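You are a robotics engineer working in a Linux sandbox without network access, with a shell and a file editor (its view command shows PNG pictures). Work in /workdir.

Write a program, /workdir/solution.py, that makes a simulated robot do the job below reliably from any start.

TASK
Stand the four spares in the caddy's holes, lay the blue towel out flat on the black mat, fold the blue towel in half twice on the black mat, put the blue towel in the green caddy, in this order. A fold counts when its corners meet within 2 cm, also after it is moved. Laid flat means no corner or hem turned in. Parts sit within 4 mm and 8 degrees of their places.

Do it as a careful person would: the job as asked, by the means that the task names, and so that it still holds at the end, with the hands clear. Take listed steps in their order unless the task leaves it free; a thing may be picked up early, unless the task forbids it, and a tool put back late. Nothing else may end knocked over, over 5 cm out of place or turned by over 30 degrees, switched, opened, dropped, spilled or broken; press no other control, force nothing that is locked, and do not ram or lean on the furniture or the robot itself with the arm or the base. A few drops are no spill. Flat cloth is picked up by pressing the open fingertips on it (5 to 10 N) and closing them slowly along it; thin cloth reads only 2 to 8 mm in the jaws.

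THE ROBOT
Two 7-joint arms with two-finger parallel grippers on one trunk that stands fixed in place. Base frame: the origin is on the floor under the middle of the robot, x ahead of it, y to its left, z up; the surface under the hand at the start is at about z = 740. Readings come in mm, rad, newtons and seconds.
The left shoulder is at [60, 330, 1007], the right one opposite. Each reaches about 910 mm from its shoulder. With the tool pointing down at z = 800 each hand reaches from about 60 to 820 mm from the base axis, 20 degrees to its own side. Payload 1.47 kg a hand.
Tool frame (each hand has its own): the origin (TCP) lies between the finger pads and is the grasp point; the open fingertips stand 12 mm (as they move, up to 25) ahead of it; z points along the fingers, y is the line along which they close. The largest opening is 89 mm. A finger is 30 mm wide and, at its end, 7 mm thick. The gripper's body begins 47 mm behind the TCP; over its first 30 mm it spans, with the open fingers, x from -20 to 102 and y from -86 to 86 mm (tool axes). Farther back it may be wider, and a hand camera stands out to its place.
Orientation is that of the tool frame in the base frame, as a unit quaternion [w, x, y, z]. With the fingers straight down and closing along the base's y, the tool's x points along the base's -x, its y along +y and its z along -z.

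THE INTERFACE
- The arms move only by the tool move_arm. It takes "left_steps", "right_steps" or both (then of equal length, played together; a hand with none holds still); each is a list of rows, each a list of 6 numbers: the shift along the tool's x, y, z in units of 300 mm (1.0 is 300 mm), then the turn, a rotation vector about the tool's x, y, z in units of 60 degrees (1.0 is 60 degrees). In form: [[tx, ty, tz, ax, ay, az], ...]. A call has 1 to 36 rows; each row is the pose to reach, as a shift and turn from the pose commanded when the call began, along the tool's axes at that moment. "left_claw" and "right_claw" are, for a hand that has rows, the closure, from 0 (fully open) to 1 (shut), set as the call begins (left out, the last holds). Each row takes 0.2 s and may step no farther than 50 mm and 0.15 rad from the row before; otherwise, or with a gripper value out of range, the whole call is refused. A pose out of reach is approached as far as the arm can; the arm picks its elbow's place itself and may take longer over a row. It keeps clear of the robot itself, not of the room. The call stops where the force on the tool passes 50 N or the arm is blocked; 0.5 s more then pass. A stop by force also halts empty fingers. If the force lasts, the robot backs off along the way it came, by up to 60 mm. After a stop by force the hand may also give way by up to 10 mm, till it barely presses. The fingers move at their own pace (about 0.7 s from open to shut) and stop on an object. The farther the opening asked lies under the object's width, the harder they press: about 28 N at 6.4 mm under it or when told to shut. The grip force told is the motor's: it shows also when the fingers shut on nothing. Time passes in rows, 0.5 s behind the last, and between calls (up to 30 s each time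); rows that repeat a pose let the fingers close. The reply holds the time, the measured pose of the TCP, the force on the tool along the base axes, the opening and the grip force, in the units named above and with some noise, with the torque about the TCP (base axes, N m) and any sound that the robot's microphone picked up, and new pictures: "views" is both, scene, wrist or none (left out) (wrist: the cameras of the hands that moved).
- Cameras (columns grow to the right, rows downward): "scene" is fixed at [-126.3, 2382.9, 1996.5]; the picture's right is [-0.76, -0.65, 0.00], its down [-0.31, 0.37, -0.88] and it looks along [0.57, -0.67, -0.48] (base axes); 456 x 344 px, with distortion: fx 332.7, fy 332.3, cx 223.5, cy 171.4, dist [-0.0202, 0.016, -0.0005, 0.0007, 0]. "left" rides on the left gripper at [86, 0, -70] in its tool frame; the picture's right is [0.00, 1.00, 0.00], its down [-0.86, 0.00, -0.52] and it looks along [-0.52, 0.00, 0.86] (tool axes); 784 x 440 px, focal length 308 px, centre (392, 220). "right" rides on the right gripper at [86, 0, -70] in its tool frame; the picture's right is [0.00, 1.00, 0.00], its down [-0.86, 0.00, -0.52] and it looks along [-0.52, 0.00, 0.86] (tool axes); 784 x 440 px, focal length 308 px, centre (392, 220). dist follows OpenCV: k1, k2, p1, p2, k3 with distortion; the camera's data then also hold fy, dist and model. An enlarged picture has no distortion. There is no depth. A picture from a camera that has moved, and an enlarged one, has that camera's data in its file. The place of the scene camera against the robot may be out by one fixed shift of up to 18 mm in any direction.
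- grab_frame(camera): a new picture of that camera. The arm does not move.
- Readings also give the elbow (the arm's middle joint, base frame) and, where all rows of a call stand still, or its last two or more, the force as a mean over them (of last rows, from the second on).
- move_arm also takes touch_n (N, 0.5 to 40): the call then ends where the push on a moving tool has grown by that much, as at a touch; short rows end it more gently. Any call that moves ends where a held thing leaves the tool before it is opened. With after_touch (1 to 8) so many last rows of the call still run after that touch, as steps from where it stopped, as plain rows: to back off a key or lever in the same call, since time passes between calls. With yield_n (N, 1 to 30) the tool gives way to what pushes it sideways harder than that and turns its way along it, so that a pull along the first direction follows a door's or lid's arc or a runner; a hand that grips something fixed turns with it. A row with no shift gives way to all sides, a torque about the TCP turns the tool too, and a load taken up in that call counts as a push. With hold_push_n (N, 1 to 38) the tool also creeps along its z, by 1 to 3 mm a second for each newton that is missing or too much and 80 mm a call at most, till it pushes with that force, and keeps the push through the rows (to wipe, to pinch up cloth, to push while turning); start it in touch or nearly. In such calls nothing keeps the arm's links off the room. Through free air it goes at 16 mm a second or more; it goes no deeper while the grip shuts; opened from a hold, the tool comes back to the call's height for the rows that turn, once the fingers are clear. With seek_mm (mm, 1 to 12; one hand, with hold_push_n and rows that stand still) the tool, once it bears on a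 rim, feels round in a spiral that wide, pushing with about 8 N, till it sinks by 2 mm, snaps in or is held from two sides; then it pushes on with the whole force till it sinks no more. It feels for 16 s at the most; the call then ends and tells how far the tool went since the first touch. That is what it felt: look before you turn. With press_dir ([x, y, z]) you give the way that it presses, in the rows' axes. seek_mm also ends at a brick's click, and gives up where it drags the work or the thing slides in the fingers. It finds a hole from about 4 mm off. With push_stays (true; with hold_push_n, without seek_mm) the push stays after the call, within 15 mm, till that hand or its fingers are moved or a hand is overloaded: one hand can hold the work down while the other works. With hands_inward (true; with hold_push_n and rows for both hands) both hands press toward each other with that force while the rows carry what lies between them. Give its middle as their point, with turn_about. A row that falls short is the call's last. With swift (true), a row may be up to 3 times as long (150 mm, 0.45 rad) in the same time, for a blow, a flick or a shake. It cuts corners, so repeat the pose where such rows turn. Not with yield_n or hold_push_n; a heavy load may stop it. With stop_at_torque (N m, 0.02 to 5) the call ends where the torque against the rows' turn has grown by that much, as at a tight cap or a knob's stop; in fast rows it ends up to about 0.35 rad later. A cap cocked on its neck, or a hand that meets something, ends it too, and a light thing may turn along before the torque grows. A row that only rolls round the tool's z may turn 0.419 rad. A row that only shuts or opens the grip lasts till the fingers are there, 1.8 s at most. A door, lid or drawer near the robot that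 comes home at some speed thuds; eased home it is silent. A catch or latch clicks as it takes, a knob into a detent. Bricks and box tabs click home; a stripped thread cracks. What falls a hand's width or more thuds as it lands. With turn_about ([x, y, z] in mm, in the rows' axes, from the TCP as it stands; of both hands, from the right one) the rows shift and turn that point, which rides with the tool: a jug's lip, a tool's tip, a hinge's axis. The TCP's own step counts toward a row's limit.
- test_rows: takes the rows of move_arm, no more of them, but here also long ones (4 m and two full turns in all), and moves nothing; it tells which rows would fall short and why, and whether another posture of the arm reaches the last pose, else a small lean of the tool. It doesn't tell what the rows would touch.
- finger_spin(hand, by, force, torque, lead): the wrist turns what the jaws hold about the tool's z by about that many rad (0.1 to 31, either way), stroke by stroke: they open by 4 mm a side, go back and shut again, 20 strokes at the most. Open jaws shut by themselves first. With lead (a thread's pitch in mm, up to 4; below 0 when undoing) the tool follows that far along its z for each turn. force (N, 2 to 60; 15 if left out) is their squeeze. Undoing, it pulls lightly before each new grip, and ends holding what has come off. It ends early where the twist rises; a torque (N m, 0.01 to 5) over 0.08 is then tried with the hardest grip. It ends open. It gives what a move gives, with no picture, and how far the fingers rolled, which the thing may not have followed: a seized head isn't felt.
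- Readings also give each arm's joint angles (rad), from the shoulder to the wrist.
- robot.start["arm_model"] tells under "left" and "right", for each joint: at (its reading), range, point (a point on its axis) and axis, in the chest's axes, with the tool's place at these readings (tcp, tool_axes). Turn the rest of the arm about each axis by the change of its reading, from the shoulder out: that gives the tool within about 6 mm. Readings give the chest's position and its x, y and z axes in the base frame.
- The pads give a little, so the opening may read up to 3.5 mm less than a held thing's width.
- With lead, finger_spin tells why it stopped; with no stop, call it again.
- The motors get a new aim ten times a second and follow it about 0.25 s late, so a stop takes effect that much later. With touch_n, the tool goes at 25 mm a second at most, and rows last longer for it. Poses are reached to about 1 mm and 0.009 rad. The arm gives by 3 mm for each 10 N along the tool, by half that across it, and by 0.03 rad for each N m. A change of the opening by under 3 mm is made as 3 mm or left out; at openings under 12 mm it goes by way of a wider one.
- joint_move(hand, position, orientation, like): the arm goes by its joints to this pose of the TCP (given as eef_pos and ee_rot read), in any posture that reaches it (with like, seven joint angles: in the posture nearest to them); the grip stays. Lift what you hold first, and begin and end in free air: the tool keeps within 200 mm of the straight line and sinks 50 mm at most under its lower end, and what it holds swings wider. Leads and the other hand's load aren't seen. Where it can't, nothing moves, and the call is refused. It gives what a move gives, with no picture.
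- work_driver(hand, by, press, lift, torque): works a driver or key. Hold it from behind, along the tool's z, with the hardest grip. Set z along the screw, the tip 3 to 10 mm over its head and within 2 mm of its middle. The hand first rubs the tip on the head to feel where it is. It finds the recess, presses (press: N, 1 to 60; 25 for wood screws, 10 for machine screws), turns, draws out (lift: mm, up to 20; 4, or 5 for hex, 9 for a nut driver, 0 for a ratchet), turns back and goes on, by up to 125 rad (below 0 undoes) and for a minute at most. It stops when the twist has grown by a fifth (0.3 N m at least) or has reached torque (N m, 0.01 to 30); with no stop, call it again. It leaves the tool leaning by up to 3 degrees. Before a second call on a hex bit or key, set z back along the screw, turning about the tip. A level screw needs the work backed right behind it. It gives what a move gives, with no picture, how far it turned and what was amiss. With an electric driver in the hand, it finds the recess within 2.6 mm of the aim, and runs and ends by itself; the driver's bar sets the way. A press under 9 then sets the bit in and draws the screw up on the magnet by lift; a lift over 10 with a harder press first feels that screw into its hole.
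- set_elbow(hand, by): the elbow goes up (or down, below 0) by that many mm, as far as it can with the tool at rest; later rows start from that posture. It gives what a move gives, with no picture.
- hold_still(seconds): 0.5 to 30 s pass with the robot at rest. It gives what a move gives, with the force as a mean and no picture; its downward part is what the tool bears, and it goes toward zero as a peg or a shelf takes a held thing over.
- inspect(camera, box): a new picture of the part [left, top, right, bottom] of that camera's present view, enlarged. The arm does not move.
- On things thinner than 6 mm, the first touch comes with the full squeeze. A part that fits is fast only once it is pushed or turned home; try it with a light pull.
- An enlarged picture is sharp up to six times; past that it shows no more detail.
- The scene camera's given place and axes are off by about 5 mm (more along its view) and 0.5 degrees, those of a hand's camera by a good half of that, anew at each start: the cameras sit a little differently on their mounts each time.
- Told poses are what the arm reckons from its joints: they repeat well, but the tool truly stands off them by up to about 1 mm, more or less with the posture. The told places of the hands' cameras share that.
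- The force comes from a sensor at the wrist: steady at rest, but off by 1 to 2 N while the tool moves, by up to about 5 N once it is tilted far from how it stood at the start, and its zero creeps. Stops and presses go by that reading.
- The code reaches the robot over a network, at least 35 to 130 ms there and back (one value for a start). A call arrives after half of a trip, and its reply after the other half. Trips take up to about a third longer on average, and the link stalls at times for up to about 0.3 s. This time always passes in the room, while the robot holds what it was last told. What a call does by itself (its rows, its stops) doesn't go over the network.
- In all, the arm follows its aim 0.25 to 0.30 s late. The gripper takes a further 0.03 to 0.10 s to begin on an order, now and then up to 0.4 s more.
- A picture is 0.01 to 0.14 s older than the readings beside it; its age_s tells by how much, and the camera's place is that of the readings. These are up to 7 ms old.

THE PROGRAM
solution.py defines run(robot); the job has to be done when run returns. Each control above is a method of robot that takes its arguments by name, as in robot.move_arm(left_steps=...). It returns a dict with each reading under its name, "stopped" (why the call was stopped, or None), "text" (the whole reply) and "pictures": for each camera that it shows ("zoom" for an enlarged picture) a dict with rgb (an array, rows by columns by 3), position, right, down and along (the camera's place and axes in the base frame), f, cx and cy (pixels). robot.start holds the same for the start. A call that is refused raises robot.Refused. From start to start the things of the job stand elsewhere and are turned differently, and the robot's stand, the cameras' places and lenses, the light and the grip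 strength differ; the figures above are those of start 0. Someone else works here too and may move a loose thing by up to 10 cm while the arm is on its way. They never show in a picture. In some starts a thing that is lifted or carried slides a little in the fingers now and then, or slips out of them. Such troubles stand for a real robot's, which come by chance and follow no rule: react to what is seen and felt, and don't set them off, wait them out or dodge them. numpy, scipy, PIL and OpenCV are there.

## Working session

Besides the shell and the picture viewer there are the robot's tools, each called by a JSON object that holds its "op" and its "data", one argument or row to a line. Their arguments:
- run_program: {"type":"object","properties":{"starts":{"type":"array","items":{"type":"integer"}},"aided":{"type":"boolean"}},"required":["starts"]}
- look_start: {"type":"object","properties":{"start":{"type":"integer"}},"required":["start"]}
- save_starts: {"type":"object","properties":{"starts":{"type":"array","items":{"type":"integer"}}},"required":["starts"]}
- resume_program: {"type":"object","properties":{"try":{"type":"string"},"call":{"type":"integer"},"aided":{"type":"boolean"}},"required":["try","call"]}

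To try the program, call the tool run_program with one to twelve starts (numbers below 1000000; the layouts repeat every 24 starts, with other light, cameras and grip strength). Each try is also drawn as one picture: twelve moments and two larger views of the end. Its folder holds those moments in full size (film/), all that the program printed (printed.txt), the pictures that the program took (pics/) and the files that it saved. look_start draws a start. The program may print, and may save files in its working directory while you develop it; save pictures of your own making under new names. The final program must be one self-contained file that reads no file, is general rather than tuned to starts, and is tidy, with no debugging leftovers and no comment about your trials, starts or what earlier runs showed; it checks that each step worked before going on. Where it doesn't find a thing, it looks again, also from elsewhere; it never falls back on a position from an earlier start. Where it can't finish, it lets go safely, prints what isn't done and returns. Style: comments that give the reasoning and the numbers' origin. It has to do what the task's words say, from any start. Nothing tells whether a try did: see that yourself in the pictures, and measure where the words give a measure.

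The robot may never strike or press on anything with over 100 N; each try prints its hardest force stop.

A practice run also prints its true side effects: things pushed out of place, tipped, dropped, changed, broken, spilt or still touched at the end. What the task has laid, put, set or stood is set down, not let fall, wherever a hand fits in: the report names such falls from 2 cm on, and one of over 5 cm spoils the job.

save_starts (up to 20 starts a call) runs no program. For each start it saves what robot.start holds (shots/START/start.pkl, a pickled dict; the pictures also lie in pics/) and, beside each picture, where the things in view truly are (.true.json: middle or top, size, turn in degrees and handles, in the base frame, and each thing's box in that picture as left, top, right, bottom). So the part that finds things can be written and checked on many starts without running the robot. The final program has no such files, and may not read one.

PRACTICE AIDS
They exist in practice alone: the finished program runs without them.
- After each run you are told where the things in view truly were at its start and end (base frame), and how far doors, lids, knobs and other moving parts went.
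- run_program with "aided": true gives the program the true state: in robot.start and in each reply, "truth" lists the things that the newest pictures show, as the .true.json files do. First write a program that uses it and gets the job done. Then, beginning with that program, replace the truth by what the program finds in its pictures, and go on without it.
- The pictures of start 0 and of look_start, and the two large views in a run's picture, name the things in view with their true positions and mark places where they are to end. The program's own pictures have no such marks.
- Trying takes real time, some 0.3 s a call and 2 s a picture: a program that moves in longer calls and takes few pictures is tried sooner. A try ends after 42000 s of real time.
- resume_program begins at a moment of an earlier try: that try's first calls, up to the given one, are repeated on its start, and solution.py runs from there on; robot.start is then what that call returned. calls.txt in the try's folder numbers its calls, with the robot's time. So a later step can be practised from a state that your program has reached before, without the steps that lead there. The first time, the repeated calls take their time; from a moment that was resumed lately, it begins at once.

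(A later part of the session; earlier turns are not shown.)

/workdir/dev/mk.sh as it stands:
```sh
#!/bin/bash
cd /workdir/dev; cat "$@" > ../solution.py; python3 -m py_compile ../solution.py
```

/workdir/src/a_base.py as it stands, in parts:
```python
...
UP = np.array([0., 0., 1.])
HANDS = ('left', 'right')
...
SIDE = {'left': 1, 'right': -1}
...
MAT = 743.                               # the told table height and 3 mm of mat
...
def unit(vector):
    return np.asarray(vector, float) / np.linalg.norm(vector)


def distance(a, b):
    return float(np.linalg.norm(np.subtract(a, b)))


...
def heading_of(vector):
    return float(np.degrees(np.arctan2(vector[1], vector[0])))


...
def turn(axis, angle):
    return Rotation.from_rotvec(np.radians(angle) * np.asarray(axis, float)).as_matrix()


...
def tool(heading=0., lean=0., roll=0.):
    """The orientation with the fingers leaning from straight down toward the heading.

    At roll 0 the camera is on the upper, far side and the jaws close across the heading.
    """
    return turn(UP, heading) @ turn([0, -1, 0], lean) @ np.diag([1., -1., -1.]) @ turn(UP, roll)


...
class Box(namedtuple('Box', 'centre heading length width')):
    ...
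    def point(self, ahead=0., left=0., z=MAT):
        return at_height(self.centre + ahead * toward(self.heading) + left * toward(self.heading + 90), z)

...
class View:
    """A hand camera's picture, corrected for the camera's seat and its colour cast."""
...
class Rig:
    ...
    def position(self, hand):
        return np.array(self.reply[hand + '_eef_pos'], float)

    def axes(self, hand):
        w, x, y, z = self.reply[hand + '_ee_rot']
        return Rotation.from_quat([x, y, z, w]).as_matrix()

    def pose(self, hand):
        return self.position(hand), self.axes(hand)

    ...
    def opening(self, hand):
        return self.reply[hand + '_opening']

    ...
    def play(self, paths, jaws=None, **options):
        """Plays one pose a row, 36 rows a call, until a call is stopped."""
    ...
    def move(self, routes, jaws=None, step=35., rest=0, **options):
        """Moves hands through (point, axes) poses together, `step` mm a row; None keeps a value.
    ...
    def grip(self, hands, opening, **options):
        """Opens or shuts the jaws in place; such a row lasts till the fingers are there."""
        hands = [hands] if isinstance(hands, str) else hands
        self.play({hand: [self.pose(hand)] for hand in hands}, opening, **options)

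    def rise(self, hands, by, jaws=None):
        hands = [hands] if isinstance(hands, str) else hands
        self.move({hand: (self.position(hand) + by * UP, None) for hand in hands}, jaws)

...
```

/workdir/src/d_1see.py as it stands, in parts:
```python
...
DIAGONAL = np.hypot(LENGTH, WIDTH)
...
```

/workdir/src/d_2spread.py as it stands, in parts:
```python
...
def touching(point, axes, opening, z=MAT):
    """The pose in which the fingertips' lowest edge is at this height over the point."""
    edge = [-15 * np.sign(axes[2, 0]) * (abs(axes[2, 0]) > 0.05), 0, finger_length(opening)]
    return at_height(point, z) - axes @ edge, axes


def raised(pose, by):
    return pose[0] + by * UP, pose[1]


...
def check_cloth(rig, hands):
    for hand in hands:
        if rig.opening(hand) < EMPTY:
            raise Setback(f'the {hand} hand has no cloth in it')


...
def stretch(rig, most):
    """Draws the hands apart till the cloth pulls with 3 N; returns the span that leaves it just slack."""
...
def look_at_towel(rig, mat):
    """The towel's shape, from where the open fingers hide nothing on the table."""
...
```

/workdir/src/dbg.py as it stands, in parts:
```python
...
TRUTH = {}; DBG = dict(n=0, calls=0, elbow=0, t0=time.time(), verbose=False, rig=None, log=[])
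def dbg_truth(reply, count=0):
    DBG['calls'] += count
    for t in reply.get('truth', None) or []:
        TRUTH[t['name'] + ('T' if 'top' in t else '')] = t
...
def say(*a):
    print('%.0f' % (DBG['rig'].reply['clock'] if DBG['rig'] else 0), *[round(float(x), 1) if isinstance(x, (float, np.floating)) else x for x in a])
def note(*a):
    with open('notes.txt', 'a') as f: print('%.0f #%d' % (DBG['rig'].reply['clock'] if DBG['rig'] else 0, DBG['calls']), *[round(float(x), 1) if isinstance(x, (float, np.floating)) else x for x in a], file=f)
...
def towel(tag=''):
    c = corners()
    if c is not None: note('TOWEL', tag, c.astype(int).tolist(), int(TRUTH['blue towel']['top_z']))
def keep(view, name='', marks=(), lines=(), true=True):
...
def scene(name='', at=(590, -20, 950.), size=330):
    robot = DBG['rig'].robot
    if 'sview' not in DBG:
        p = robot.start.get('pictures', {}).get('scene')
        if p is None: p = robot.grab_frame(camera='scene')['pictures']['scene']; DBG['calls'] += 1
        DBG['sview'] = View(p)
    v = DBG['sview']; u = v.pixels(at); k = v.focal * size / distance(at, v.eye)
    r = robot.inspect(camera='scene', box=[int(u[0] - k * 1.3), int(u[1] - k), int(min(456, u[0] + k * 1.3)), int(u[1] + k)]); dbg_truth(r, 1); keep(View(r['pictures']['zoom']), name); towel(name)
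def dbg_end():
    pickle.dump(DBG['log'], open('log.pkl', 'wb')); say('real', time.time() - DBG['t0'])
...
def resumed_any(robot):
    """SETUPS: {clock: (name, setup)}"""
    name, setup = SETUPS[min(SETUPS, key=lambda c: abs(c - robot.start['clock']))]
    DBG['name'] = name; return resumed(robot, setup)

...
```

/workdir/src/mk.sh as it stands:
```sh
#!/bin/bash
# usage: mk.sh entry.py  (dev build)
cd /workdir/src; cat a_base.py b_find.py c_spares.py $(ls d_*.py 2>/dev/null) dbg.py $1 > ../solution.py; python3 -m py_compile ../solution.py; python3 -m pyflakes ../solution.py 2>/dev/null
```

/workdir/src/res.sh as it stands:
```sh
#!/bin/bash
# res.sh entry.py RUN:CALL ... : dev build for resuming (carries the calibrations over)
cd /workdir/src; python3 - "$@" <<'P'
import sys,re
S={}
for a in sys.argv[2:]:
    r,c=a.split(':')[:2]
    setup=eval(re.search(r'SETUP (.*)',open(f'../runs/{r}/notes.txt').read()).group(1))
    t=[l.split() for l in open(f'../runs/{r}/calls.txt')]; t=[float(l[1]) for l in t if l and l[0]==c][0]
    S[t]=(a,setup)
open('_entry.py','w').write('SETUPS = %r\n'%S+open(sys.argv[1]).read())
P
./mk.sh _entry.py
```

{"op": "run_program", "data": {
  "starts": [0,1,2,3,4,5,6,7,8,9,10,13],
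  "aided": true
}}

```text
start 0: the program ran to its end; ended at 460 s after 251 calls; force stops 0; side effects: none; picture: runs/057_start0/film.png
truly, at the start (base frame, mm): grease pot middle [671.0, -43.0, 770.0], turned -97.0 degrees; oil phial middle [623.0, -106.0, 785.0], turned -69.0 degrees; plug carton middle [727.0, -104.0, 780.0], turned -80.0 degrees; tube spanner middle [583.0, -192.0, 778.0], turned -89.0 degrees; blue towel middle [727.0, 218.0, 759.0], its own corners [[699.0, 221.0, 741.0], [672.0, 152.0, 765.0], [665.0, 182.0, 772.0], [830.0, 277.0, 741.0]], 23% lying open; black mat top [690.0, -85.0, 743.0], turned -90.0 degrees; green caddy top [648.0, -405.0, 744.0], turned -90.0 degrees; green caddy middle [675.0, -405.0, 757.0], turned -90.0 degrees
truly, at the end (base frame, mm): grease pot middle [795.0, -341.0, 771.0], turned -117.0 degrees; oil phial middle [795.0, -392.0, 786.0], turned -79.0 degrees; plug carton middle [795.0, -433.0, 781.0], turned -90.0 degrees; tube spanner middle [795.0, -474.0, 779.0], turned -120.0 degrees; blue towel middle [660.0, 0.0, 748.0], its own corners [[523.0, 132.0, 752.0], [695.0, -1.0, 744.0], [780.0, -133.0, 744.0], [554.0, -89.0, 744.0]], 63% lying open; black mat top [690.0, -85.0, 743.0], turned -90.0 degrees; green caddy middle [675.0, -405.0, 757.0], turned -90.0 degrees
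116 left []
solution.py:44: RuntimeWarning: invalid value encountered in divide
  return np.asarray(vector, float) / np.linalg.norm(vector)
Trying again: a move was stopped (stopped in row 2 (left hand): the held thing left the tool; the commanded pose is now the measured one).
460 SETBACK the towel would not lie flat
460 [23, 37, 55, 74, 86, 89, 85, 82, 66]
460 real 1689.5

start 1: the program ran to its end; ended at 452 s after 243 calls; force stops 0; side effects: none; picture: runs/057_start1/film.png
truly, at the start (base frame, mm): grease pot middle [620.0, -47.0, 770.0], turned -89.0 degrees; oil phial middle [707.0, -102.0, 785.0], turned -69.0 degrees; plug carton middle [709.0, -173.0, 780.0], turned -66.0 degrees; tube spanner middle [586.0, -175.0, 778.0], turned -71.0 degrees; blue towel middle [727.0, 218.0, 759.0], its own corners [[699.0, 221.0, 741.0], [672.0, 152.0, 765.0], [665.0, 182.0, 772.0], [830.0, 277.0, 741.0]], 23% lying open; black mat top [690.0, -85.0, 743.0], turned -90.0 degrees; green caddy top [648.0, -405.0, 744.0], turned -90.0 degrees
truly, at the end (base frame, mm): grease pot middle [796.0, -341.0, 771.0], turned -100.0 degrees; oil phial middle [795.0, -391.0, 786.0], turned -79.0 degrees; plug carton middle [796.0, -434.0, 781.0], turned -90.0 degrees; tube spanner middle [795.0, -474.0, 779.0], turned -100.0 degrees; blue towel middle [703.0, -45.0, 751.0], its own corners [[742.0, 124.0, 744.0], [609.0, 9.0, 755.0], [762.0, -243.0, 746.0], [591.0, -93.0, 751.0]], 46% lying open; black mat top [690.0, -85.0, 743.0], turned -90.0 degrees; green caddy middle [675.0, -405.0, 757.0], turned -90.0 degrees
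128 left []
Trying again: a move was stopped (stopped in row 2 (left hand): the held thing left the tool; the commanded pose is now the measured one).
Trying again: a move was stopped (stopped in row 2 (left hand): the held thing left the tool; the commanded pose is now the measured one).
452 SETBACK the towel would not lie flat
452 [24, 32, 55, 66, 82, 77, 35, 36, 48]
452 real 1723.4

start 2: the program ran to its end; ended at 461 s after 244 calls; force stops 0; side effects: none; picture: runs/057_start2/film.png
truly, at the start (base frame, mm): grease pot middle [667.0, 8.0, 770.0], turned -114.0 degrees; oil phial middle [695.0, -90.0, 785.0], turned -99.0 degrees; plug carton middle [683.0, -198.0, 780.0], turned -113.0 degrees; tube spanner middle [627.0, -121.0, 778.0], turned -95.0 degrees; blue towel middle [727.0, 218.0, 759.0], its own corners [[699.0, 221.0, 741.0], [672.0, 152.0, 765.0], [665.0, 182.0, 772.0], [830.0, 277.0, 741.0]], 23% lying open; black mat top [690.0, -85.0, 743.0], turned -90.0 degrees; green caddy top [648.0, -405.0, 744.0], turned -90.0 degrees; green caddy middle [675.0, -405.0, 757.0], turned -90.0 degrees
truly, at the end (base frame, mm): grease pot middle [795.0, -340.0, 771.0], turned -124.0 degrees; oil phial middle [794.0, -390.0, 786.0], turned -109.0 degrees; plug carton middle [796.0, -434.0, 781.0], turned -90.0 degrees; tube spanner middle [795.0, -475.0, 779.0], turned -125.0 degrees; blue towel middle [582.0, -64.0, 748.0], its own corners [[668.0, -16.0, 745.0], [524.0, 100.0, 744.0], [745.0, -115.0, 751.0], [556.0, -230.0, 748.0]], 59% lying open; black mat top [690.0, -85.0, 743.0], turned -90.0 degrees; green caddy middle [675.0, -405.0, 757.0], turned -90.0 degrees
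128 left []
Trying again: a move was stopped (stopped in row 2 (left hand): the held thing left the tool; the commanded pose is now the measured one).
Trying again: the left hand has no cloth in it.
460 SETBACK the towel would not lie flat
460 [24, 26, 49, 56, 58, 77, 79, 78, 77]
460 real 1759.3

start 3: the program ran to its end; ended at 471 s after 245 calls; force stops 0; side effects: none; picture: runs/057_start3/film.png
truly, at the start (base frame, mm): grease pot middle [676.0, -16.0, 770.0], turned -111.0 degrees; oil phial middle [718.0, -226.0, 785.0], turned -101.0 degrees; plug carton middle [743.0, -152.0, 780.0], turned -83.0 degrees; tube spanner middle [608.0, -121.0, 778.0], turned -63.0 degrees; blue towel middle [727.0, 218.0, 759.0], its own corners [[699.0, 221.0, 741.0], [672.0, 152.0, 765.0], [665.0, 182.0, 772.0], [830.0, 277.0, 741.0]], 23% lying open; black mat top [690.0, -85.0, 743.0], turned -90.0 degrees; green caddy top [648.0, -405.0, 744.0], turned -90.0 degrees; green caddy middle [675.0, -405.0, 757.0], turned -90.0 degrees
truly, at the end (base frame, mm): grease pot middle [795.0, -342.0, 771.0], turned -121.0 degrees; oil phial middle [795.0, -392.0, 786.0], turned -101.0 degrees; plug carton middle [795.0, -433.0, 781.0], turned -90.0 degrees; tube spanner middle [795.0, -475.0, 779.0], turned -94.0 degrees; blue towel middle [657.0, -50.0, 747.0], its own corners [[541.0, 123.0, 741.0], [758.0, 56.0, 744.0], [769.0, -145.0, 745.0], [536.0, -196.0, 744.0]], 82% lying open; black mat top [690.0, -85.0, 743.0], turned -90.0 degrees; green caddy middle [675.0, -405.0, 757.0], turned -90.0 degrees
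130 left []
Trying again: a move was stopped (stopped in row 2 (left hand): the held thing left the tool; the commanded pose is now the measured one).
Trying again: a move was stopped (stopped in row 2 (left hand): the held thing left the tool; the commanded pose is now the measured one).
471 SETBACK the towel would not lie flat
471 [23, 34, 56, 75, 77, 75, 57, 80, 83]
471 real 1645.0

start 4: the program ran to its end; ended at 500 s after 253 calls; force stops 0; side effects: none; picture: runs/057_start4/film.png
truly, at the start (base frame, mm): grease pot middle [662.0, -25.0, 770.0], turned -92.0 degrees; oil phial middle [657.0, -200.0, 785.0], turned -98.0 degrees; plug carton middle [725.0, -171.0, 780.0], turned -102.0 degrees; tube spanner middle [599.0, -175.0, 778.0], turned -108.0 degrees; blue towel middle [727.0, 218.0, 759.0], its own corners [[699.0, 221.0, 741.0], [672.0, 152.0, 765.0], [665.0, 182.0, 772.0], [830.0, 277.0, 741.0]], 23% lying open; black mat top [690.0, -85.0, 743.0], turned -90.0 degrees; green caddy top [648.0, -405.0, 744.0], turned -90.0 degrees
truly, at the end (base frame, mm): grease pot middle [795.0, -341.0, 771.0], turned -102.0 degrees; oil phial middle [794.0, -392.0, 786.0], turned -103.0 degrees; plug carton middle [795.0, -435.0, 781.0], turned -90.0 degrees; tube spanner middle [793.0, -474.0, 779.0], turned -139.0 degrees; blue towel middle [655.0, -31.0, 751.0], its own corners [[760.0, -190.0, 744.0], [538.0, -188.0, 744.0], [575.0, 84.0, 744.0], [750.0, 58.0, 744.0]], 68% lying open; black mat top [690.0, -85.0, 743.0], turned -90.0 degrees; green caddy top [647.0, -405.0, 744.0], turned -90.0 degrees; green caddy middle [674.0, -405.0, 757.0], turned -90.0 degrees
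143 left []
Trying again: a move was stopped (stopped in row 2 (left hand): the held thing left the tool; the commanded pose is now the measured one).
500 SETBACK the towel would not lie flat
500 [24, 38, 62, 78, 99, 97, 69, 59, 58]
500 real 1724.3

start 5: the program ran to its end; ended at 460 s after 253 calls; force stops 0; side effects: none; picture: runs/057_start5/film.png
truly, at the start (base frame, mm): grease pot middle [641.0, -32.0, 770.0], turned -106.0 degrees; oil phial middle [735.0, -223.0, 785.0], turned -78.0 degrees; plug carton middle [659.0, -211.0, 780.0], turned -124.0 degrees; tube spanner middle [610.0, -180.0, 778.0], turned -96.0 degrees; blue towel middle [727.0, 218.0, 759.0], its own corners [[699.0, 221.0, 741.0], [672.0, 152.0, 765.0], [665.0, 182.0, 772.0], [830.0, 277.0, 741.0]], 23% lying open; black mat top [690.0, -85.0, 743.0], turned -90.0 degrees; green caddy top [648.0, -405.0, 744.0], turned -90.0 degrees; green caddy middle [675.0, -405.0, 757.0], turned -90.0 degrees
truly, at the end (base frame, mm): grease pot middle [795.0, -340.0, 771.0], turned -116.0 degrees; oil phial middle [795.0, -390.0, 786.0], turned -78.0 degrees; plug carton middle [794.0, -435.0, 781.0], turned -90.0 degrees; tube spanner middle [796.0, -474.0, 779.0], turned -119.0 degrees; blue towel middle [728.0, -7.0, 750.0], its own corners [[693.0, 109.0, 744.0], [746.0, 71.0, 750.0], [553.0, -81.0, 744.0], [763.0, -191.0, 744.0]], 57% lying open; black mat top [690.0, -85.0, 743.0], turned -90.0 degrees; green caddy top [648.0, -405.0, 744.0], turned -90.0 degrees; green caddy middle [675.0, -405.0, 757.0], turned -90.0 degrees
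124 left []
Trying again: a move was stopped (stopped in row 2 (right hand): the held thing left the tool; the commanded pose is now the measured one).
460 SETBACK the towel would not lie flat
460 [24, 33, 48, 63, 65, 57, 61, 59, 61]
460 real 1823.9

start 6: the program ran to its end; ended at 445 s after 245 calls; force stops 0; side effects: none; picture: runs/057_start6/film.png
truly, at the start (base frame, mm): grease pot middle [555.0, -72.0, 770.0], turned -118.0 degrees; oil phial middle [700.0, -113.0, 785.0], turned -92.0 degrees; plug carton middle [671.0, -229.0, 780.0], turned -71.0 degrees; tube spanner middle [614.0, -135.0, 778.0], turned -111.0 degrees; blue towel middle [727.0, 218.0, 759.0], its own corners [[699.0, 221.0, 741.0], [672.0, 152.0, 765.0], [665.0, 182.0, 772.0], [830.0, 277.0, 741.0]], 23% lying open; black mat top [690.0, -85.0, 743.0], turned -90.0 degrees; green caddy top [648.0, -405.0, 744.0], turned -90.0 degrees
truly, at the end (base frame, mm): grease pot middle [795.0, -341.0, 771.0], turned -128.0 degrees; oil phial middle [795.0, -390.0, 786.0], turned -102.0 degrees; plug carton middle [796.0, -435.0, 781.0], turned -90.0 degrees; tube spanner middle [795.0, -475.0, 779.0], turned -149.0 degrees; blue towel middle [696.0, -2.0, 748.0], its own corners [[807.0, 121.0, 741.0], [826.0, -111.0, 760.0], [525.0, -106.0, 746.0], [547.0, 109.0, 754.0]], 82% lying open; black mat top [690.0, -85.0, 743.0], turned -90.0 degrees; green caddy middle [675.0, -405.0, 757.0], turned -90.0 degrees
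115 left []
Trying again: a move was stopped (stopped in row 2 (left hand): the held thing left the tool; the commanded pose is now the measured one).
445 SETBACK the towel would not lie flat
445 [23, 30, 54, 72, 54, 72, 38, 59, 58]
445 real 1687.0

start 7: the program ran to its end; ended at 461 s after 246 calls; force stops 0; side effects: none; picture: runs/057_start7/film.png
truly, at the start (base frame, mm): grease pot middle [581.0, -98.0, 770.0], turned -98.0 degrees; oil phial middle [753.0, -174.0, 785.0], turned -130.0 degrees; plug carton middle [671.0, -171.0, 780.0], turned -115.0 degrees; tube spanner middle [697.0, -227.0, 778.0], turned -89.0 degrees; blue towel middle [727.0, 218.0, 759.0], its own corners [[699.0, 221.0, 741.0], [672.0, 152.0, 765.0], [665.0, 182.0, 772.0], [830.0, 277.0, 741.0]], 23% lying open; black mat top [690.0, -85.0, 743.0], turned -90.0 degrees; green caddy top [648.0, -405.0, 744.0], turned -90.0 degrees
truly, at the end (base frame, mm): grease pot middle [795.0, -342.0, 771.0], turned -108.0 degrees; oil phial middle [795.0, -392.0, 786.0], turned -141.0 degrees; plug carton middle [796.0, -434.0, 781.0], turned -90.0 degrees; tube spanner middle [795.0, -475.0, 779.0], turned -128.0 degrees; blue towel middle [694.0, -105.0, 750.0], its own corners [[571.0, -155.0, 744.0], [740.0, -233.0, 753.0], [575.0, -75.0, 746.0], [731.0, 80.0, 744.0]], 52% lying open; black mat top [690.0, -85.0, 743.0], turned -90.0 degrees; green caddy top [648.0, -405.0, 744.0], turned -90.0 degrees; green caddy middle [675.0, -405.0, 757.0], turned -90.0 degrees
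118 left []
Trying again: the left hand has no cloth in it.
461 SETBACK the towel would not lie flat
461 [24, 26, 32, 31, 50, 60, 58, 65, 53]
461 real 1885.8

start 8: the program ran to its end; ended at 404 s after 226 calls; force stops 0; side effects: none; picture: runs/057_start8/film.png
truly, at the start (base frame, mm): grease pot middle [600.0, -59.0, 770.0], turned -120.0 degrees; oil phial middle [727.0, -76.0, 785.0], turned -116.0 degrees; plug carton middle [649.0, -213.0, 780.0], turned -61.0 degrees; tube spanner middle [727.0, -166.0, 778.0], turned -106.0 degrees; blue towel middle [727.0, 218.0, 759.0], its own corners [[699.0, 221.0, 741.0], [672.0, 152.0, 765.0], [665.0, 182.0, 772.0], [830.0, 277.0, 741.0]], 23% lying open; black mat top [690.0, -85.0, 743.0], turned -90.0 degrees; green caddy top [648.0, -405.0, 744.0], turned -90.0 degrees
truly, at the end (base frame, mm): grease pot middle [795.0, -341.0, 771.0], turned -131.0 degrees; oil phial middle [795.0, -391.0, 786.0], turned -125.0 degrees; plug carton middle [796.0, -433.0, 781.0], turned -90.0 degrees; tube spanner middle [795.0, -474.0, 779.0], turned -134.0 degrees; blue towel middle [670.0, -43.0, 747.0], its own corners [[524.0, 73.0, 744.0], [745.0, 78.0, 749.0], [810.0, -204.0, 744.0], [562.0, -189.0, 744.0]], 80% lying open; black mat top [690.0, -85.0, 743.0], turned -90.0 degrees; green caddy top [648.0, -405.0, 744.0], turned -90.0 degrees; green caddy middle [675.0, -405.0, 757.0], turned -90.0 degrees
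117 left []
Trying again: a move was stopped (stopped in row 2 (left hand): the held thing left the tool; the commanded pose is now the measured one).
Trying again: a move was stopped (stopped in row 2 (left hand): the held thing left the tool; the commanded pose is now the measured one).
Trying again: the right hand has no cloth in it.
Trying again: a move was stopped (stopped in row 2 (right hand): the held thing left the tool; the commanded pose is now the measured one).
404 SETBACK the towel would not lie flat
404 [24, 31, 42, 86, 77, 91, 89, 89, 87]
404 real 1370.6

start 9: the program ran to its end; ended at 529 s after 276 calls; force stops 0; side effects: none; picture: runs/057_start9/film.png
truly, at the start (base frame, mm): grease pot middle [625.0, -60.0, 770.0], turned -82.0 degrees; oil phial middle [658.0, -211.0, 785.0], turned -69.0 degrees; plug carton middle [749.0, -152.0, 780.0], turned -126.0 degrees; tube spanner middle [579.0, -140.0, 778.0], turned -103.0 degrees; blue towel middle [727.0, 218.0, 759.0], its own corners [[699.0, 221.0, 741.0], [672.0, 152.0, 765.0], [665.0, 182.0, 772.0], [830.0, 277.0, 741.0]], 23% lying open; black mat top [690.0, -85.0, 743.0], turned -90.0 degrees; green caddy top [648.0, -405.0, 744.0], turned -90.0 degrees; green caddy middle [675.0, -405.0, 757.0], turned -90.0 degrees
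truly, at the end (base frame, mm): grease pot middle [794.0, -342.0, 771.0], turned -93.0 degrees; oil phial middle [794.0, -391.0, 786.0], turned -81.0 degrees; plug carton middle [794.0, -434.0, 781.0], turned -90.0 degrees; tube spanner middle [794.0, -475.0, 779.0], turned -125.0 degrees; blue towel middle [650.0, -26.0, 750.0], its own corners [[546.0, 14.0, 746.0], [758.0, 92.0, 744.0], [777.0, -178.0, 753.0], [556.0, -160.0, 744.0]], 71% lying open; black mat top [690.0, -85.0, 743.0], turned -90.0 degrees; green caddy top [647.0, -405.0, 744.0], turned -90.0 degrees; green caddy middle [674.0, -405.0, 757.0], turned -90.0 degrees
Trying again: a move was stopped (stopped in row 3 (right hand): the held thing left the tool; the commanded pose is now the measured one).
Trying again: a move was stopped (stopped in row 3 (right hand): the held thing left the tool; the commanded pose is now the measured one).
185 left []
Trying again: a move was stopped (stopped in row 2 (right hand): the held thing left the tool; the commanded pose is now the measured one).
Trying again: the left hand has no cloth in it.
529 SETBACK the towel would not lie flat
529 [24, 27, 49, 79, 56, 93, 89, 82, 56]
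529 real 1752.7

start 10: the program ran to its end; ended at 429 s after 234 calls; force stops 0; side effects: none; picture: runs/057_start10/film.png
truly, at the start (base frame, mm): grease pot middle [580.0, -43.0, 770.0], turned -114.0 degrees; oil phial middle [715.0, -149.0, 785.0], turned -63.0 degrees; plug carton middle [651.0, -173.0, 780.0], turned -59.0 degrees; tube spanner middle [736.0, -233.0, 778.0], turned -70.0 degrees; blue towel middle [727.0, 218.0, 759.0], its own corners [[699.0, 221.0, 741.0], [672.0, 152.0, 765.0], [665.0, 182.0, 772.0], [830.0, 277.0, 741.0]], 23% lying open; black mat top [690.0, -85.0, 743.0], turned -90.0 degrees; green caddy top [648.0, -405.0, 744.0], turned -90.0 degrees
truly, at the end (base frame, mm): grease pot middle [796.0, -341.0, 771.0], turned -124.0 degrees; oil phial middle [795.0, -391.0, 786.0], turned -73.0 degrees; plug carton middle [796.0, -433.0, 781.0], turned -90.0 degrees; tube spanner middle [795.0, -474.0, 779.0], turned -89.0 degrees; blue towel middle [649.0, -12.0, 746.0], its own corners [[755.0, 91.0, 744.0], [790.0, -111.0, 744.0], [465.0, -126.0, 737.0], [492.0, 119.0, 749.0]], 88% lying open; black mat top [690.0, -85.0, 743.0], turned -90.0 degrees; green caddy top [648.0, -405.0, 744.0], turned -90.0 degrees; green caddy middle [675.0, -405.0, 757.0], turned -90.0 degrees
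119 left []
Trying again: the left hand has no cloth in it.
Trying again: a move was stopped (stopped in row 2 (left hand): the held thing left the tool; the commanded pose is now the measured one).
Trying again: a move was stopped (stopped in row 2 (right hand): the held thing left the tool; the commanded pose is now the measured one).
429 SETBACK the towel would not lie flat
429 [24, 33, 68, 57, 91, 91, 89, 88, 57]
429 real 1583.4

start 13: the program ran to its end; ended at 590 s after 324 calls; force stops 0; side effects: none; picture: runs/057_start13/film.png
truly, at the start (base frame, mm): grease pot middle [549.0, -110.0, 770.0], turned -76.0 degrees; oil phial middle [658.0, -90.0, 785.0], turned -52.0 degrees; plug carton middle [740.0, -156.0, 780.0], turned -106.0 degrees; tube spanner middle [743.0, -228.0, 778.0], turned -115.0 degrees; blue towel middle [727.0, 218.0, 759.0], its own corners [[699.0, 221.0, 741.0], [672.0, 152.0, 765.0], [665.0, 182.0, 772.0], [830.0, 277.0, 741.0]], 23% lying open; black mat top [690.0, -85.0, 743.0], turned -90.0 degrees; green caddy top [648.0, -405.0, 744.0], turned -90.0 degrees; green caddy middle [675.0, -405.0, 757.0], turned -90.0 degrees
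truly, at the end (base frame, mm): grease pot middle [795.0, -342.0, 771.0], turned -86.0 degrees; oil phial middle [795.0, -392.0, 786.0], turned -62.0 degrees; plug carton middle [795.0, -433.0, 781.0], turned -90.0 degrees; tube spanner middle [796.0, -475.0, 779.0], turned -129.0 degrees; blue towel middle [694.0, -4.0, 749.0], its own corners [[535.0, 73.0, 744.0], [537.0, -123.0, 745.0], [814.0, -117.0, 744.0], [826.0, 106.0, 752.0]], 74% lying open; black mat top [690.0, -85.0, 743.0], turned -90.0 degrees; green caddy middle [675.0, -405.0, 757.0], turned -90.0 degrees
Trying again: a move was stopped (stopped in row 3 (right hand): the held thing left the tool; the commanded pose is now the measured one).
Trying again: the plug carton did not go into its hole.
Trying again: a move was stopped (stopped in row 3 (right hand): the held thing left the tool; the commanded pose is now the measured one).
Trying again: a move was stopped (stopped in row 3 (right hand): the held thing left the tool; the commanded pose is now the measured one).
243 left []
Trying again: a move was stopped (stopped in row 2 (left hand): the held thing left the tool; the commanded pose is now the measured one).
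590 SETBACK the towel would not lie flat
590 [24, 29, 52, 73, 68, 57, 55, 68, 60]
590 real 1828.3
```

```bash
cd /workdir/dev; python3 tc.py 057_start0,057_start3,057_start4,057_start5,057_start6,057_start8 '^towel' 7 280 2:; cp /tmp/a.png /tmp/b.png;  python3 tc.py 057_start1,057_start2,057_start7,057_start9 '^towel' 7 280 2:
```

```text
42
42
```

View /tmp/b.png

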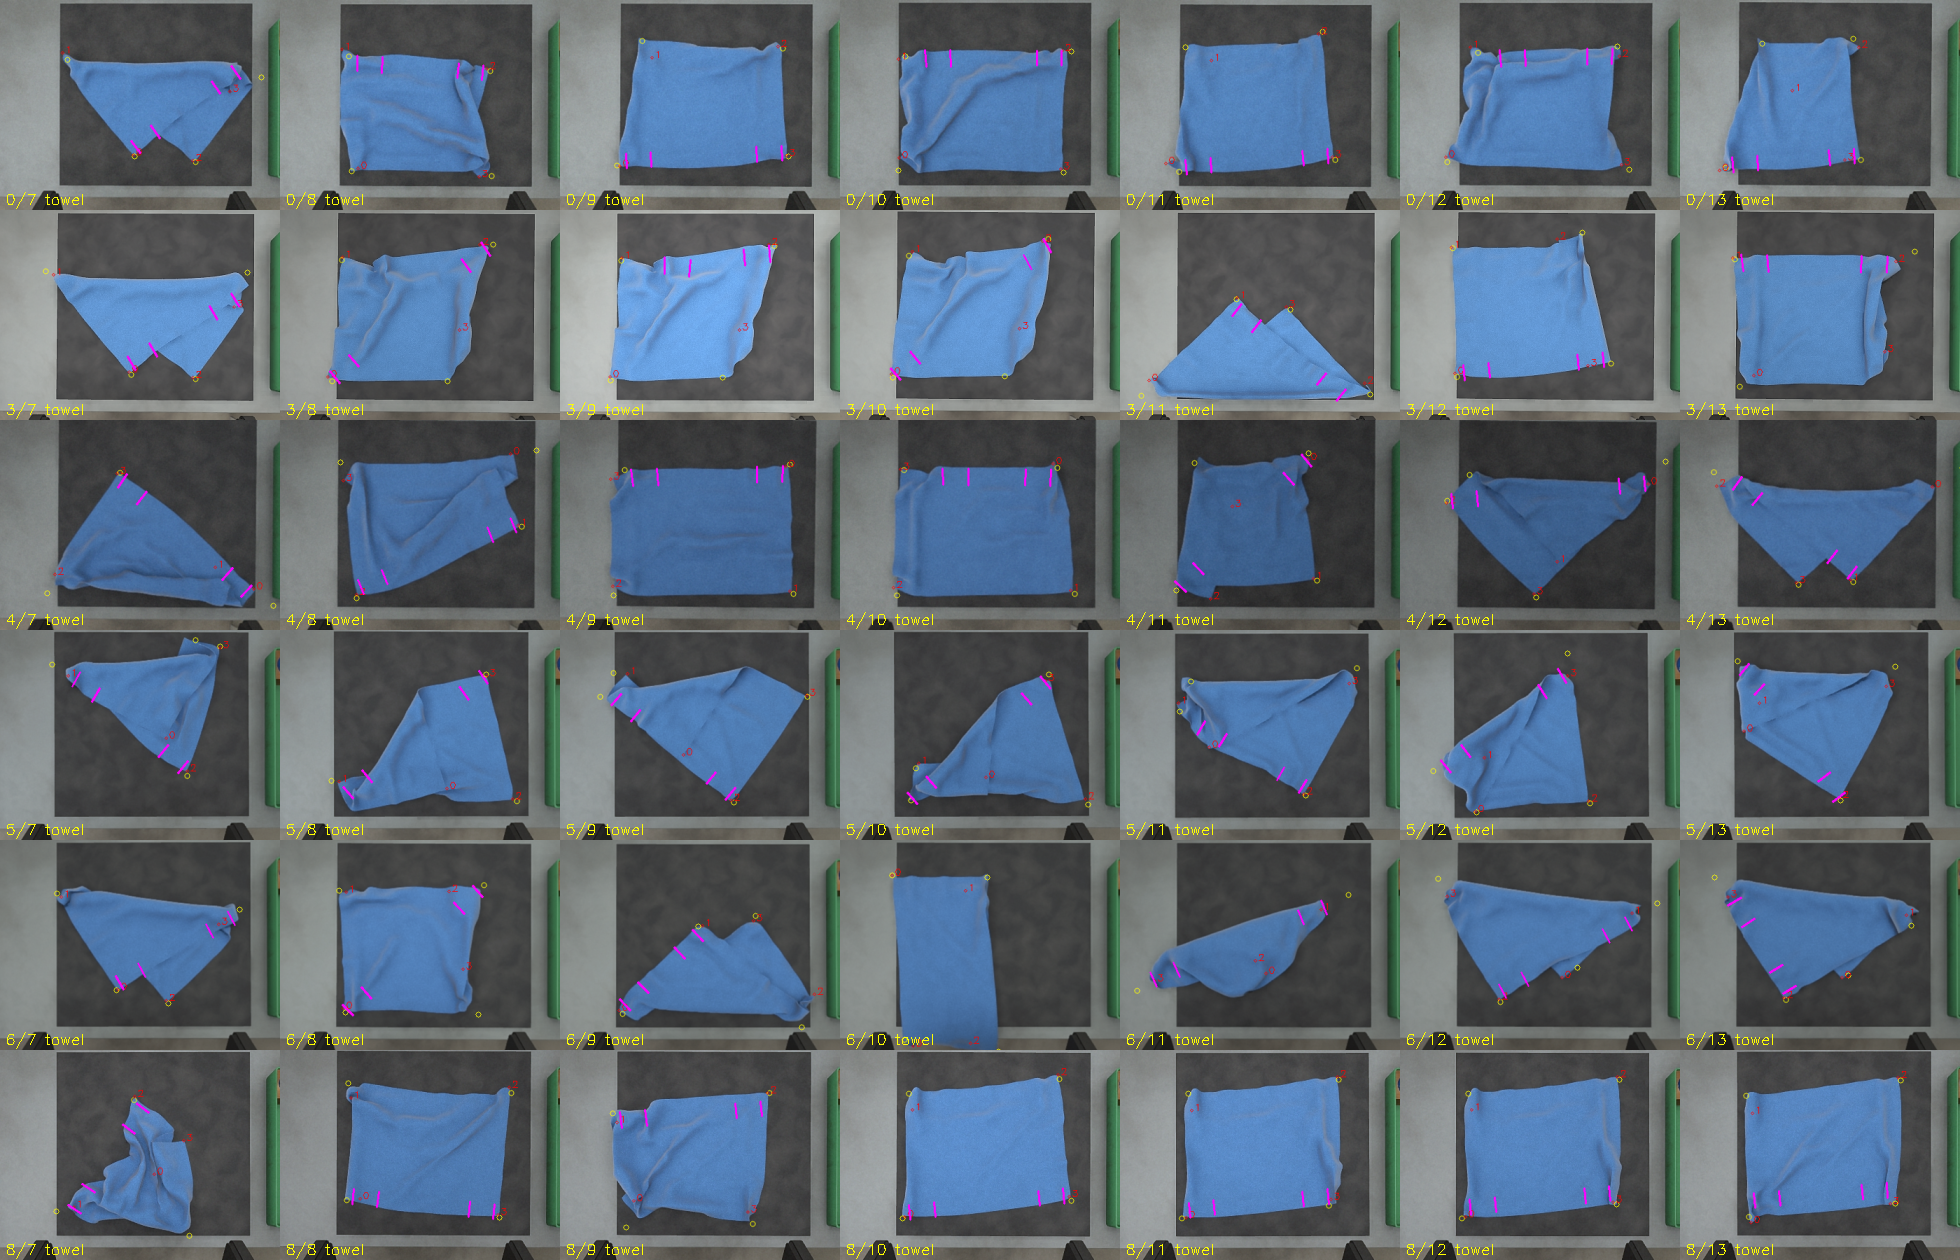

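View /tmp/a.png

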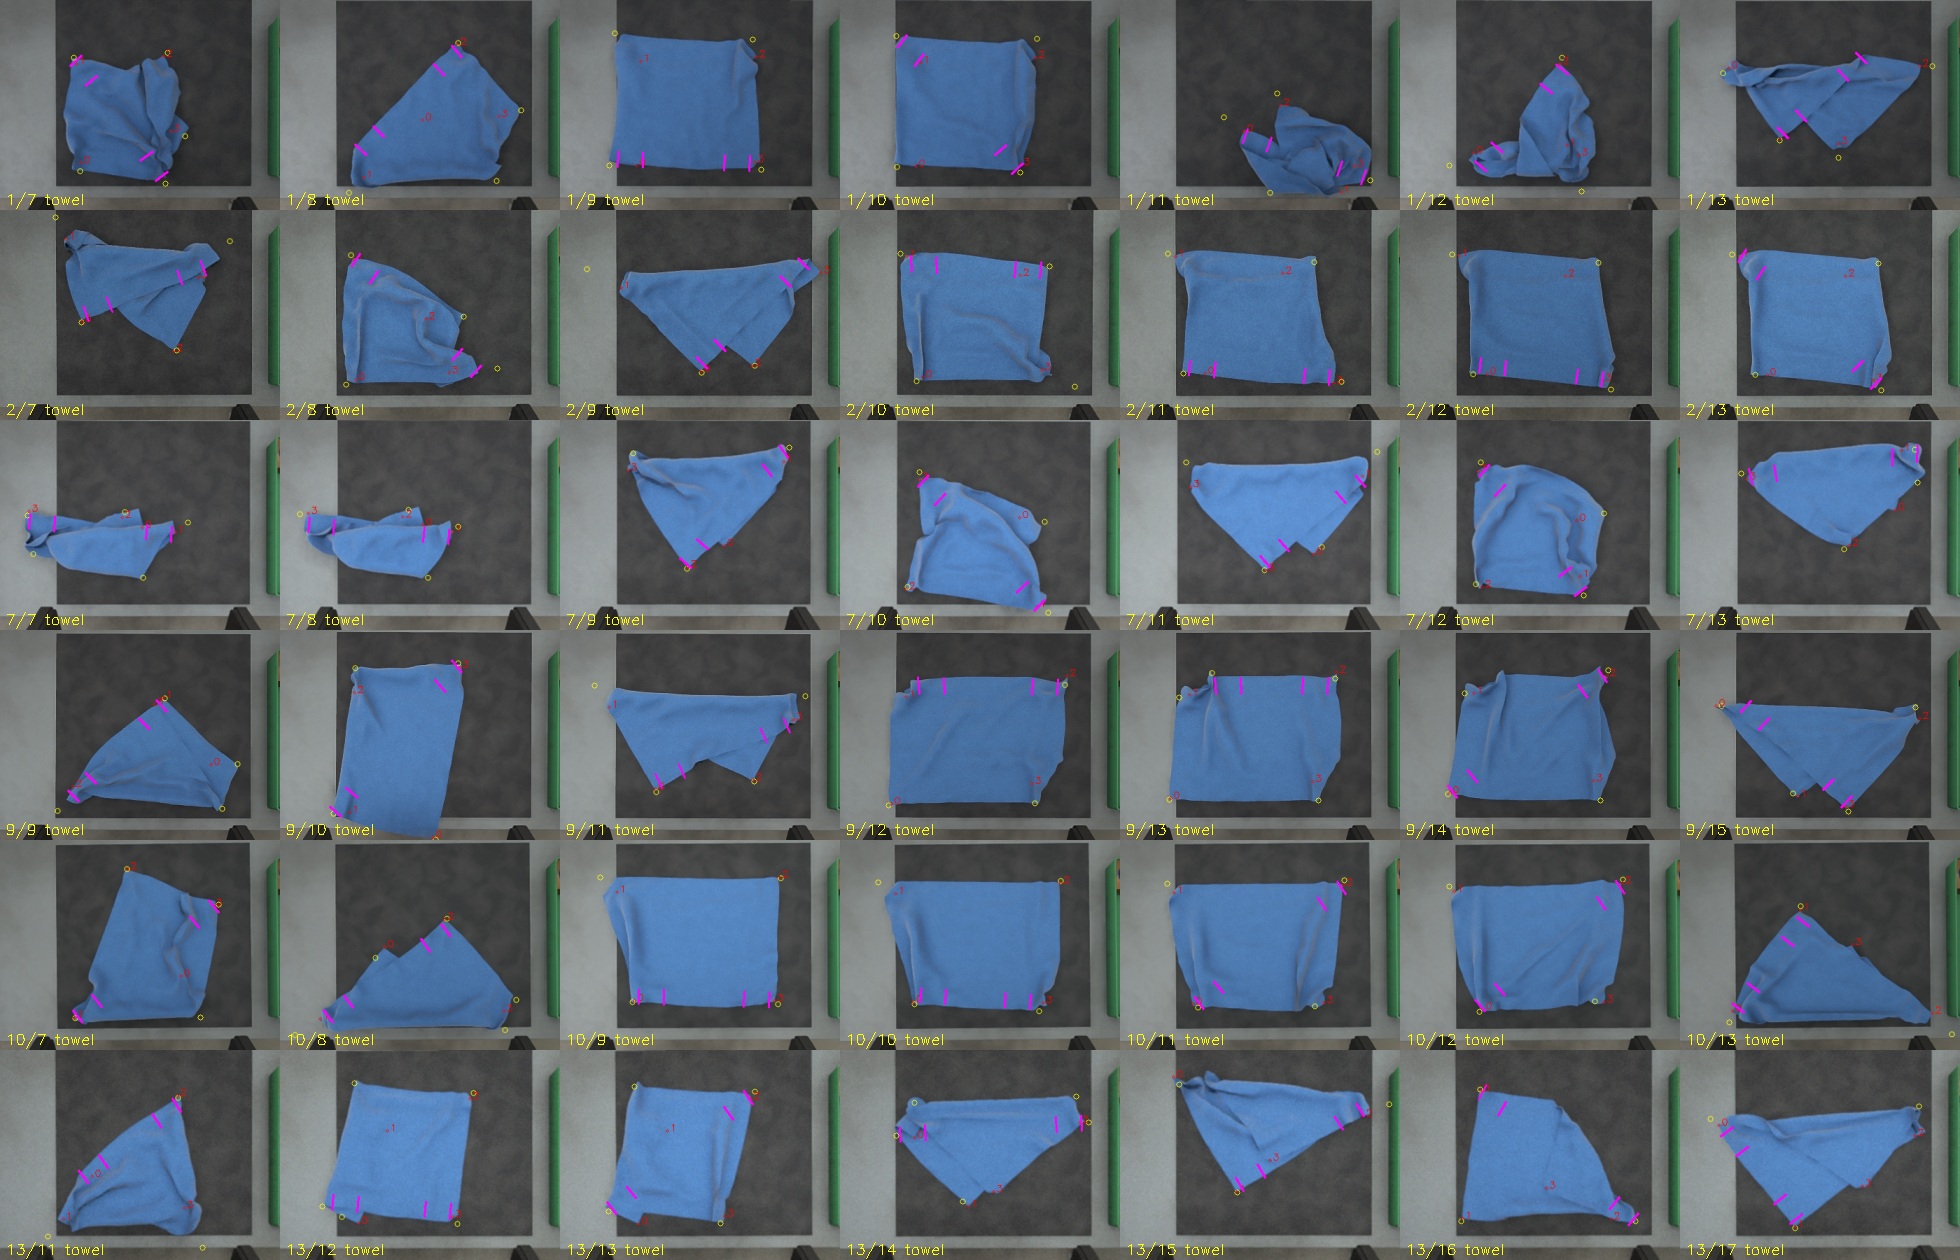

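```bash
cd /workdir/src; cat > e1.py <<'P'
def wrench(rig, hand):
    return np.array(rig.reply[hand + '_ft_force']), np.array(rig.reply[hand + '_ft_torque'])

def zoom(rig, hand, name, box=(262, 130, 522, 330)):
    r = rig.robot.inspect(camera=hand, box=list(box)); dbg_truth(r, 1); keep(View(r['pictures']['zoom'], rig.shift[hand], rig.gains[hand]), name)

def pinch2(rig, spots, opening=42):
    poses = {hand: touching(*spot, opening) for hand, spot in spots.items()}
    rig.move({hand: [raised(pose, 110), raised(pose, 20)] for hand, pose in poses.items()}, opening, rest=2)
    zero = {h: wrench(rig, h) for h in spots}
    rig.move({hand: raised(pose, 3) for hand, pose in poses.items()}, step=5, touch_n=5)
    rig.play({hand: [rig.pose(hand)] * 2 for hand in spots}, opening, hold_push_n=8)
    for k in range(4):
        tilt = {}
        for h in spots:
            f, t = (a - b for a, b in zip(wrench(rig, h), zero[h])); R = rig.axes(h)
            arm = 1000 * (t @ R[:, 0]) / -(f @ R[:, 2])
            note(h, 'F', f, 'T', t * 100, 'arm', arm, rig.position(h))
            if abs(arm) > 12: tilt[h] = np.sign(arm) * 1.5
        if not tilt: break
        rig.play({h: [(rig.position(h), rig.axes(h) @ turn([1, 0, 0], tilt.get(h, 0)))] * 2 for h in spots}, opening, hold_push_n=8)
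    rig.play({hand: [rig.pose(hand)] * 2 for hand in spots}, 0, hold_push_n=8)
    for h in spots: zoom(rig, h, 'pinched')
    rig.rise(list(spots), 40)
    note('pinch', [rig.opening(hand) for hand in spots]); towel('pinched')
    check_cloth(rig, spots)

def across(y, span, *stages):
    return {hand: [(np.array([x, y + SIDE[hand] * span / 2, MAT + height]), tool(0, lean, 90 * SIDE[hand])) for x, height, lean in stages] for hand in HANDS}

def run(robot):
    rig, mat = resumed_any(robot)
    try:
        shape = look_at_towel(rig, mat)
        l, r = sorted(sorted(shape.corners, key=lambda c: c.point[0])[:2], key=lambda c: -c.point[1])
        way = unit(l.point - r.point); inward = np.cross(way, UP); hd = heading_of(inward)
        pinch2(rig, {'left': (l.point - 17 * way + 26 * inward, tool(hd, 0, 90)), 'right': (r.point + 17 * way + 26 * inward, tool(hd, 0, -90))})
        span = distance(l.point, r.point) - 34 - 15
        rig.move(across(-20, span, (590, 330, 0)))
        span = stretch(rig, DIAGONAL)
        scene('hung')
        y, near = mat.centre[1], mat.point(-mat.length / 2)[0]
        if 'flip' in DBG['name']:
            rig.move(across(y, span, (near - 85, 330, 0), (near - 85, 90, 0)), rest=2)
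            rig.move(across(y, span, (near + 150, 60, 5), (near + 225, 30, 10)), step=25)
        else:
            rig.move(across(y, span, (near + 300, 290, 35), (near + 300, 250, 35)), rest=2)
            scene('back', at=(750, -85, 850))
            rig.move(across(y, span, (near + 105, 65, 5), (near + 45, 30, 0)), step=25)
        for h in HANDS: zoom(rig, h, 'down')
        rig.grip(HANDS, 60)
        for h in HANDS: zoom(rig, h, 'open')
        rig.rise(HANDS, 70)
        shape = look_at_towel(rig, mat); note(shape.area * 100, TRUTH['blue towel']['lies_open'] * 100)
    except Setback as e: say('SETBACK', e)
    finally: dbg_end()
P
./res.sh e1.py 056_start15:175:flip; tail -3 ../runs/056_start15/notes.txt; tail -5 ../runs/056_start15/calls.txt
```

```text
271 #169 TOWEL opened [[546, -291, 749], [787, -256, 744], [757, 98, 743], [504, 55, 746]] 754
279 #175 TOWEL  [[540, -293, 750], [785, -276, 744], [768, 70, 744], [513, 54, 746]] 753
279 #175 area 102.3 97.0 real 606.3
171 273.7 s move_arm
172 276.3 s joint_move
173 278.1 s joint_move
174 279.3 s move_arm
175 279.4 s grab_frame
```

{"op": "resume_program", "data": {
  "try": "056_start15",
  "call": 175,
  "aided": true
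}}

```text
start 15: the program ran to its end; ended at 323 s after 31 calls; force stops 0; side effects: none; picture: runs/058_start15/film.png
truly, at the start (base frame, mm): grease pot middle [712.0, -32.0, 770.0], turned -89.0 degrees; oil phial middle [611.0, -135.0, 785.0], turned -79.0 degrees; plug carton middle [726.0, -142.0, 780.0], turned -99.0 degrees; tube spanner middle [703.0, -223.0, 778.0], turned -125.0 degrees; blue towel middle [727.0, 218.0, 759.0], its own corners [[699.0, 221.0, 741.0], [672.0, 152.0, 765.0], [665.0, 182.0, 772.0], [830.0, 277.0, 741.0]], 23% lying open; black mat top [690.0, -85.0, 743.0], turned -90.0 degrees; green caddy top [648.0, -405.0, 744.0], turned -90.0 degrees; green caddy middle [675.0, -405.0, 757.0], turned -90.0 degrees
truly, at the end (base frame, mm): grease pot middle [796.0, -342.0, 771.0], turned -99.0 degrees; oil phial middle [796.0, -392.0, 786.0], turned -88.0 degrees; plug carton middle [796.0, -434.0, 781.0], turned -90.0 degrees; tube spanner middle [795.0, -473.0, 779.0], turned -144.0 degrees; blue towel middle [639.0, -84.0, 745.0], its own corners [[703.0, -259.0, 748.0], [524.0, -259.0, 747.0], [519.0, 94.0, 748.0], [714.0, 92.0, 753.0]], 85% lying open; black mat top [690.0, -85.0, 743.0], turned -90.0 degrees; green caddy top [648.0, -405.0, 744.0], turned -90.0 degrees
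323 real 798.3
```

```bash
cd /workdir/dev; cat ../runs/058_start15/notes.txt | cut -c1-170; python3 tc.py 058 . 3 520
```

```text
279 #0 SETUP {'mat': [[688.0, -87.0, 743.0], 0.0, 368.0, 386.0], 'shift': {'left': [-2.73, -0.37, 0.73], 'right': [4.74, -0.55, -4.39]}, 'gains': {'left': [0.954999983310
282 #4 TOWEL  [[540, -293, 750], [785, -276, 744], [768, 70, 744], [513, 54, 746]] 753
289 #7 left F [-3.   2.1  8.3] T [ 4. 14. -1.] arm -16.5 [541.5  38.6 768. ]
289 #7 right F [-3.  -1.6  9. ] T [ 0. 11.  3.] arm 12.2 [ 560.6 -277.6  768.1]
290 #8 left F [-0.5  1.8  7.5] T [  5. -13.   5.] arm 17.7 [543.2  38.9 768.2]
290 #8 right F [-0.1 -1.1  7. ] T [  5. -11.   0.] arm -16.2 [ 562.2 -277.2  768.2]
292 #9 left F [-0.9  1.9  7.9] T [5. 9. 1.] arm -11.0 [542.4  38.8 768.1]
292 #9 right F [-1.7 -0.8  8.6] T [-1. 13.  4.] arm 15.2 [ 561.6 -277.3  768.1]
292 #10 left F [-1.6  1.9  9.2] T [ 3. 14.  1.] arm -15.0 [542.6  38.8 768.1]
292 #10 right F [-0.2 -0.6  7.4] T [ -1. -13.   1.] arm -17.5 [ 563.  -277.1  768. ]
301 #15 pinch [2.2, 2.2]
301 #15 TOWEL pinched [[552, -292, 768], [772, -277, 744], [754, 73, 744], [529, 53, 772]] 792
305 #17 span 329.0 [2.2, 2.2] [-0.3, -2.2, -0.2] [0.1, 2.3, 0.2]
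305 #19 TOWEL hung [[583, -196, 1036], [600, -188, 832], [602, 158, 830], [583, 162, 1037]] 1060
323 #31 TOWEL  [[703, -259, 748], [524, -259, 747], [519, 94, 748], [714, 92, 753]] 761
323 #31 90.1 85.0
9
```

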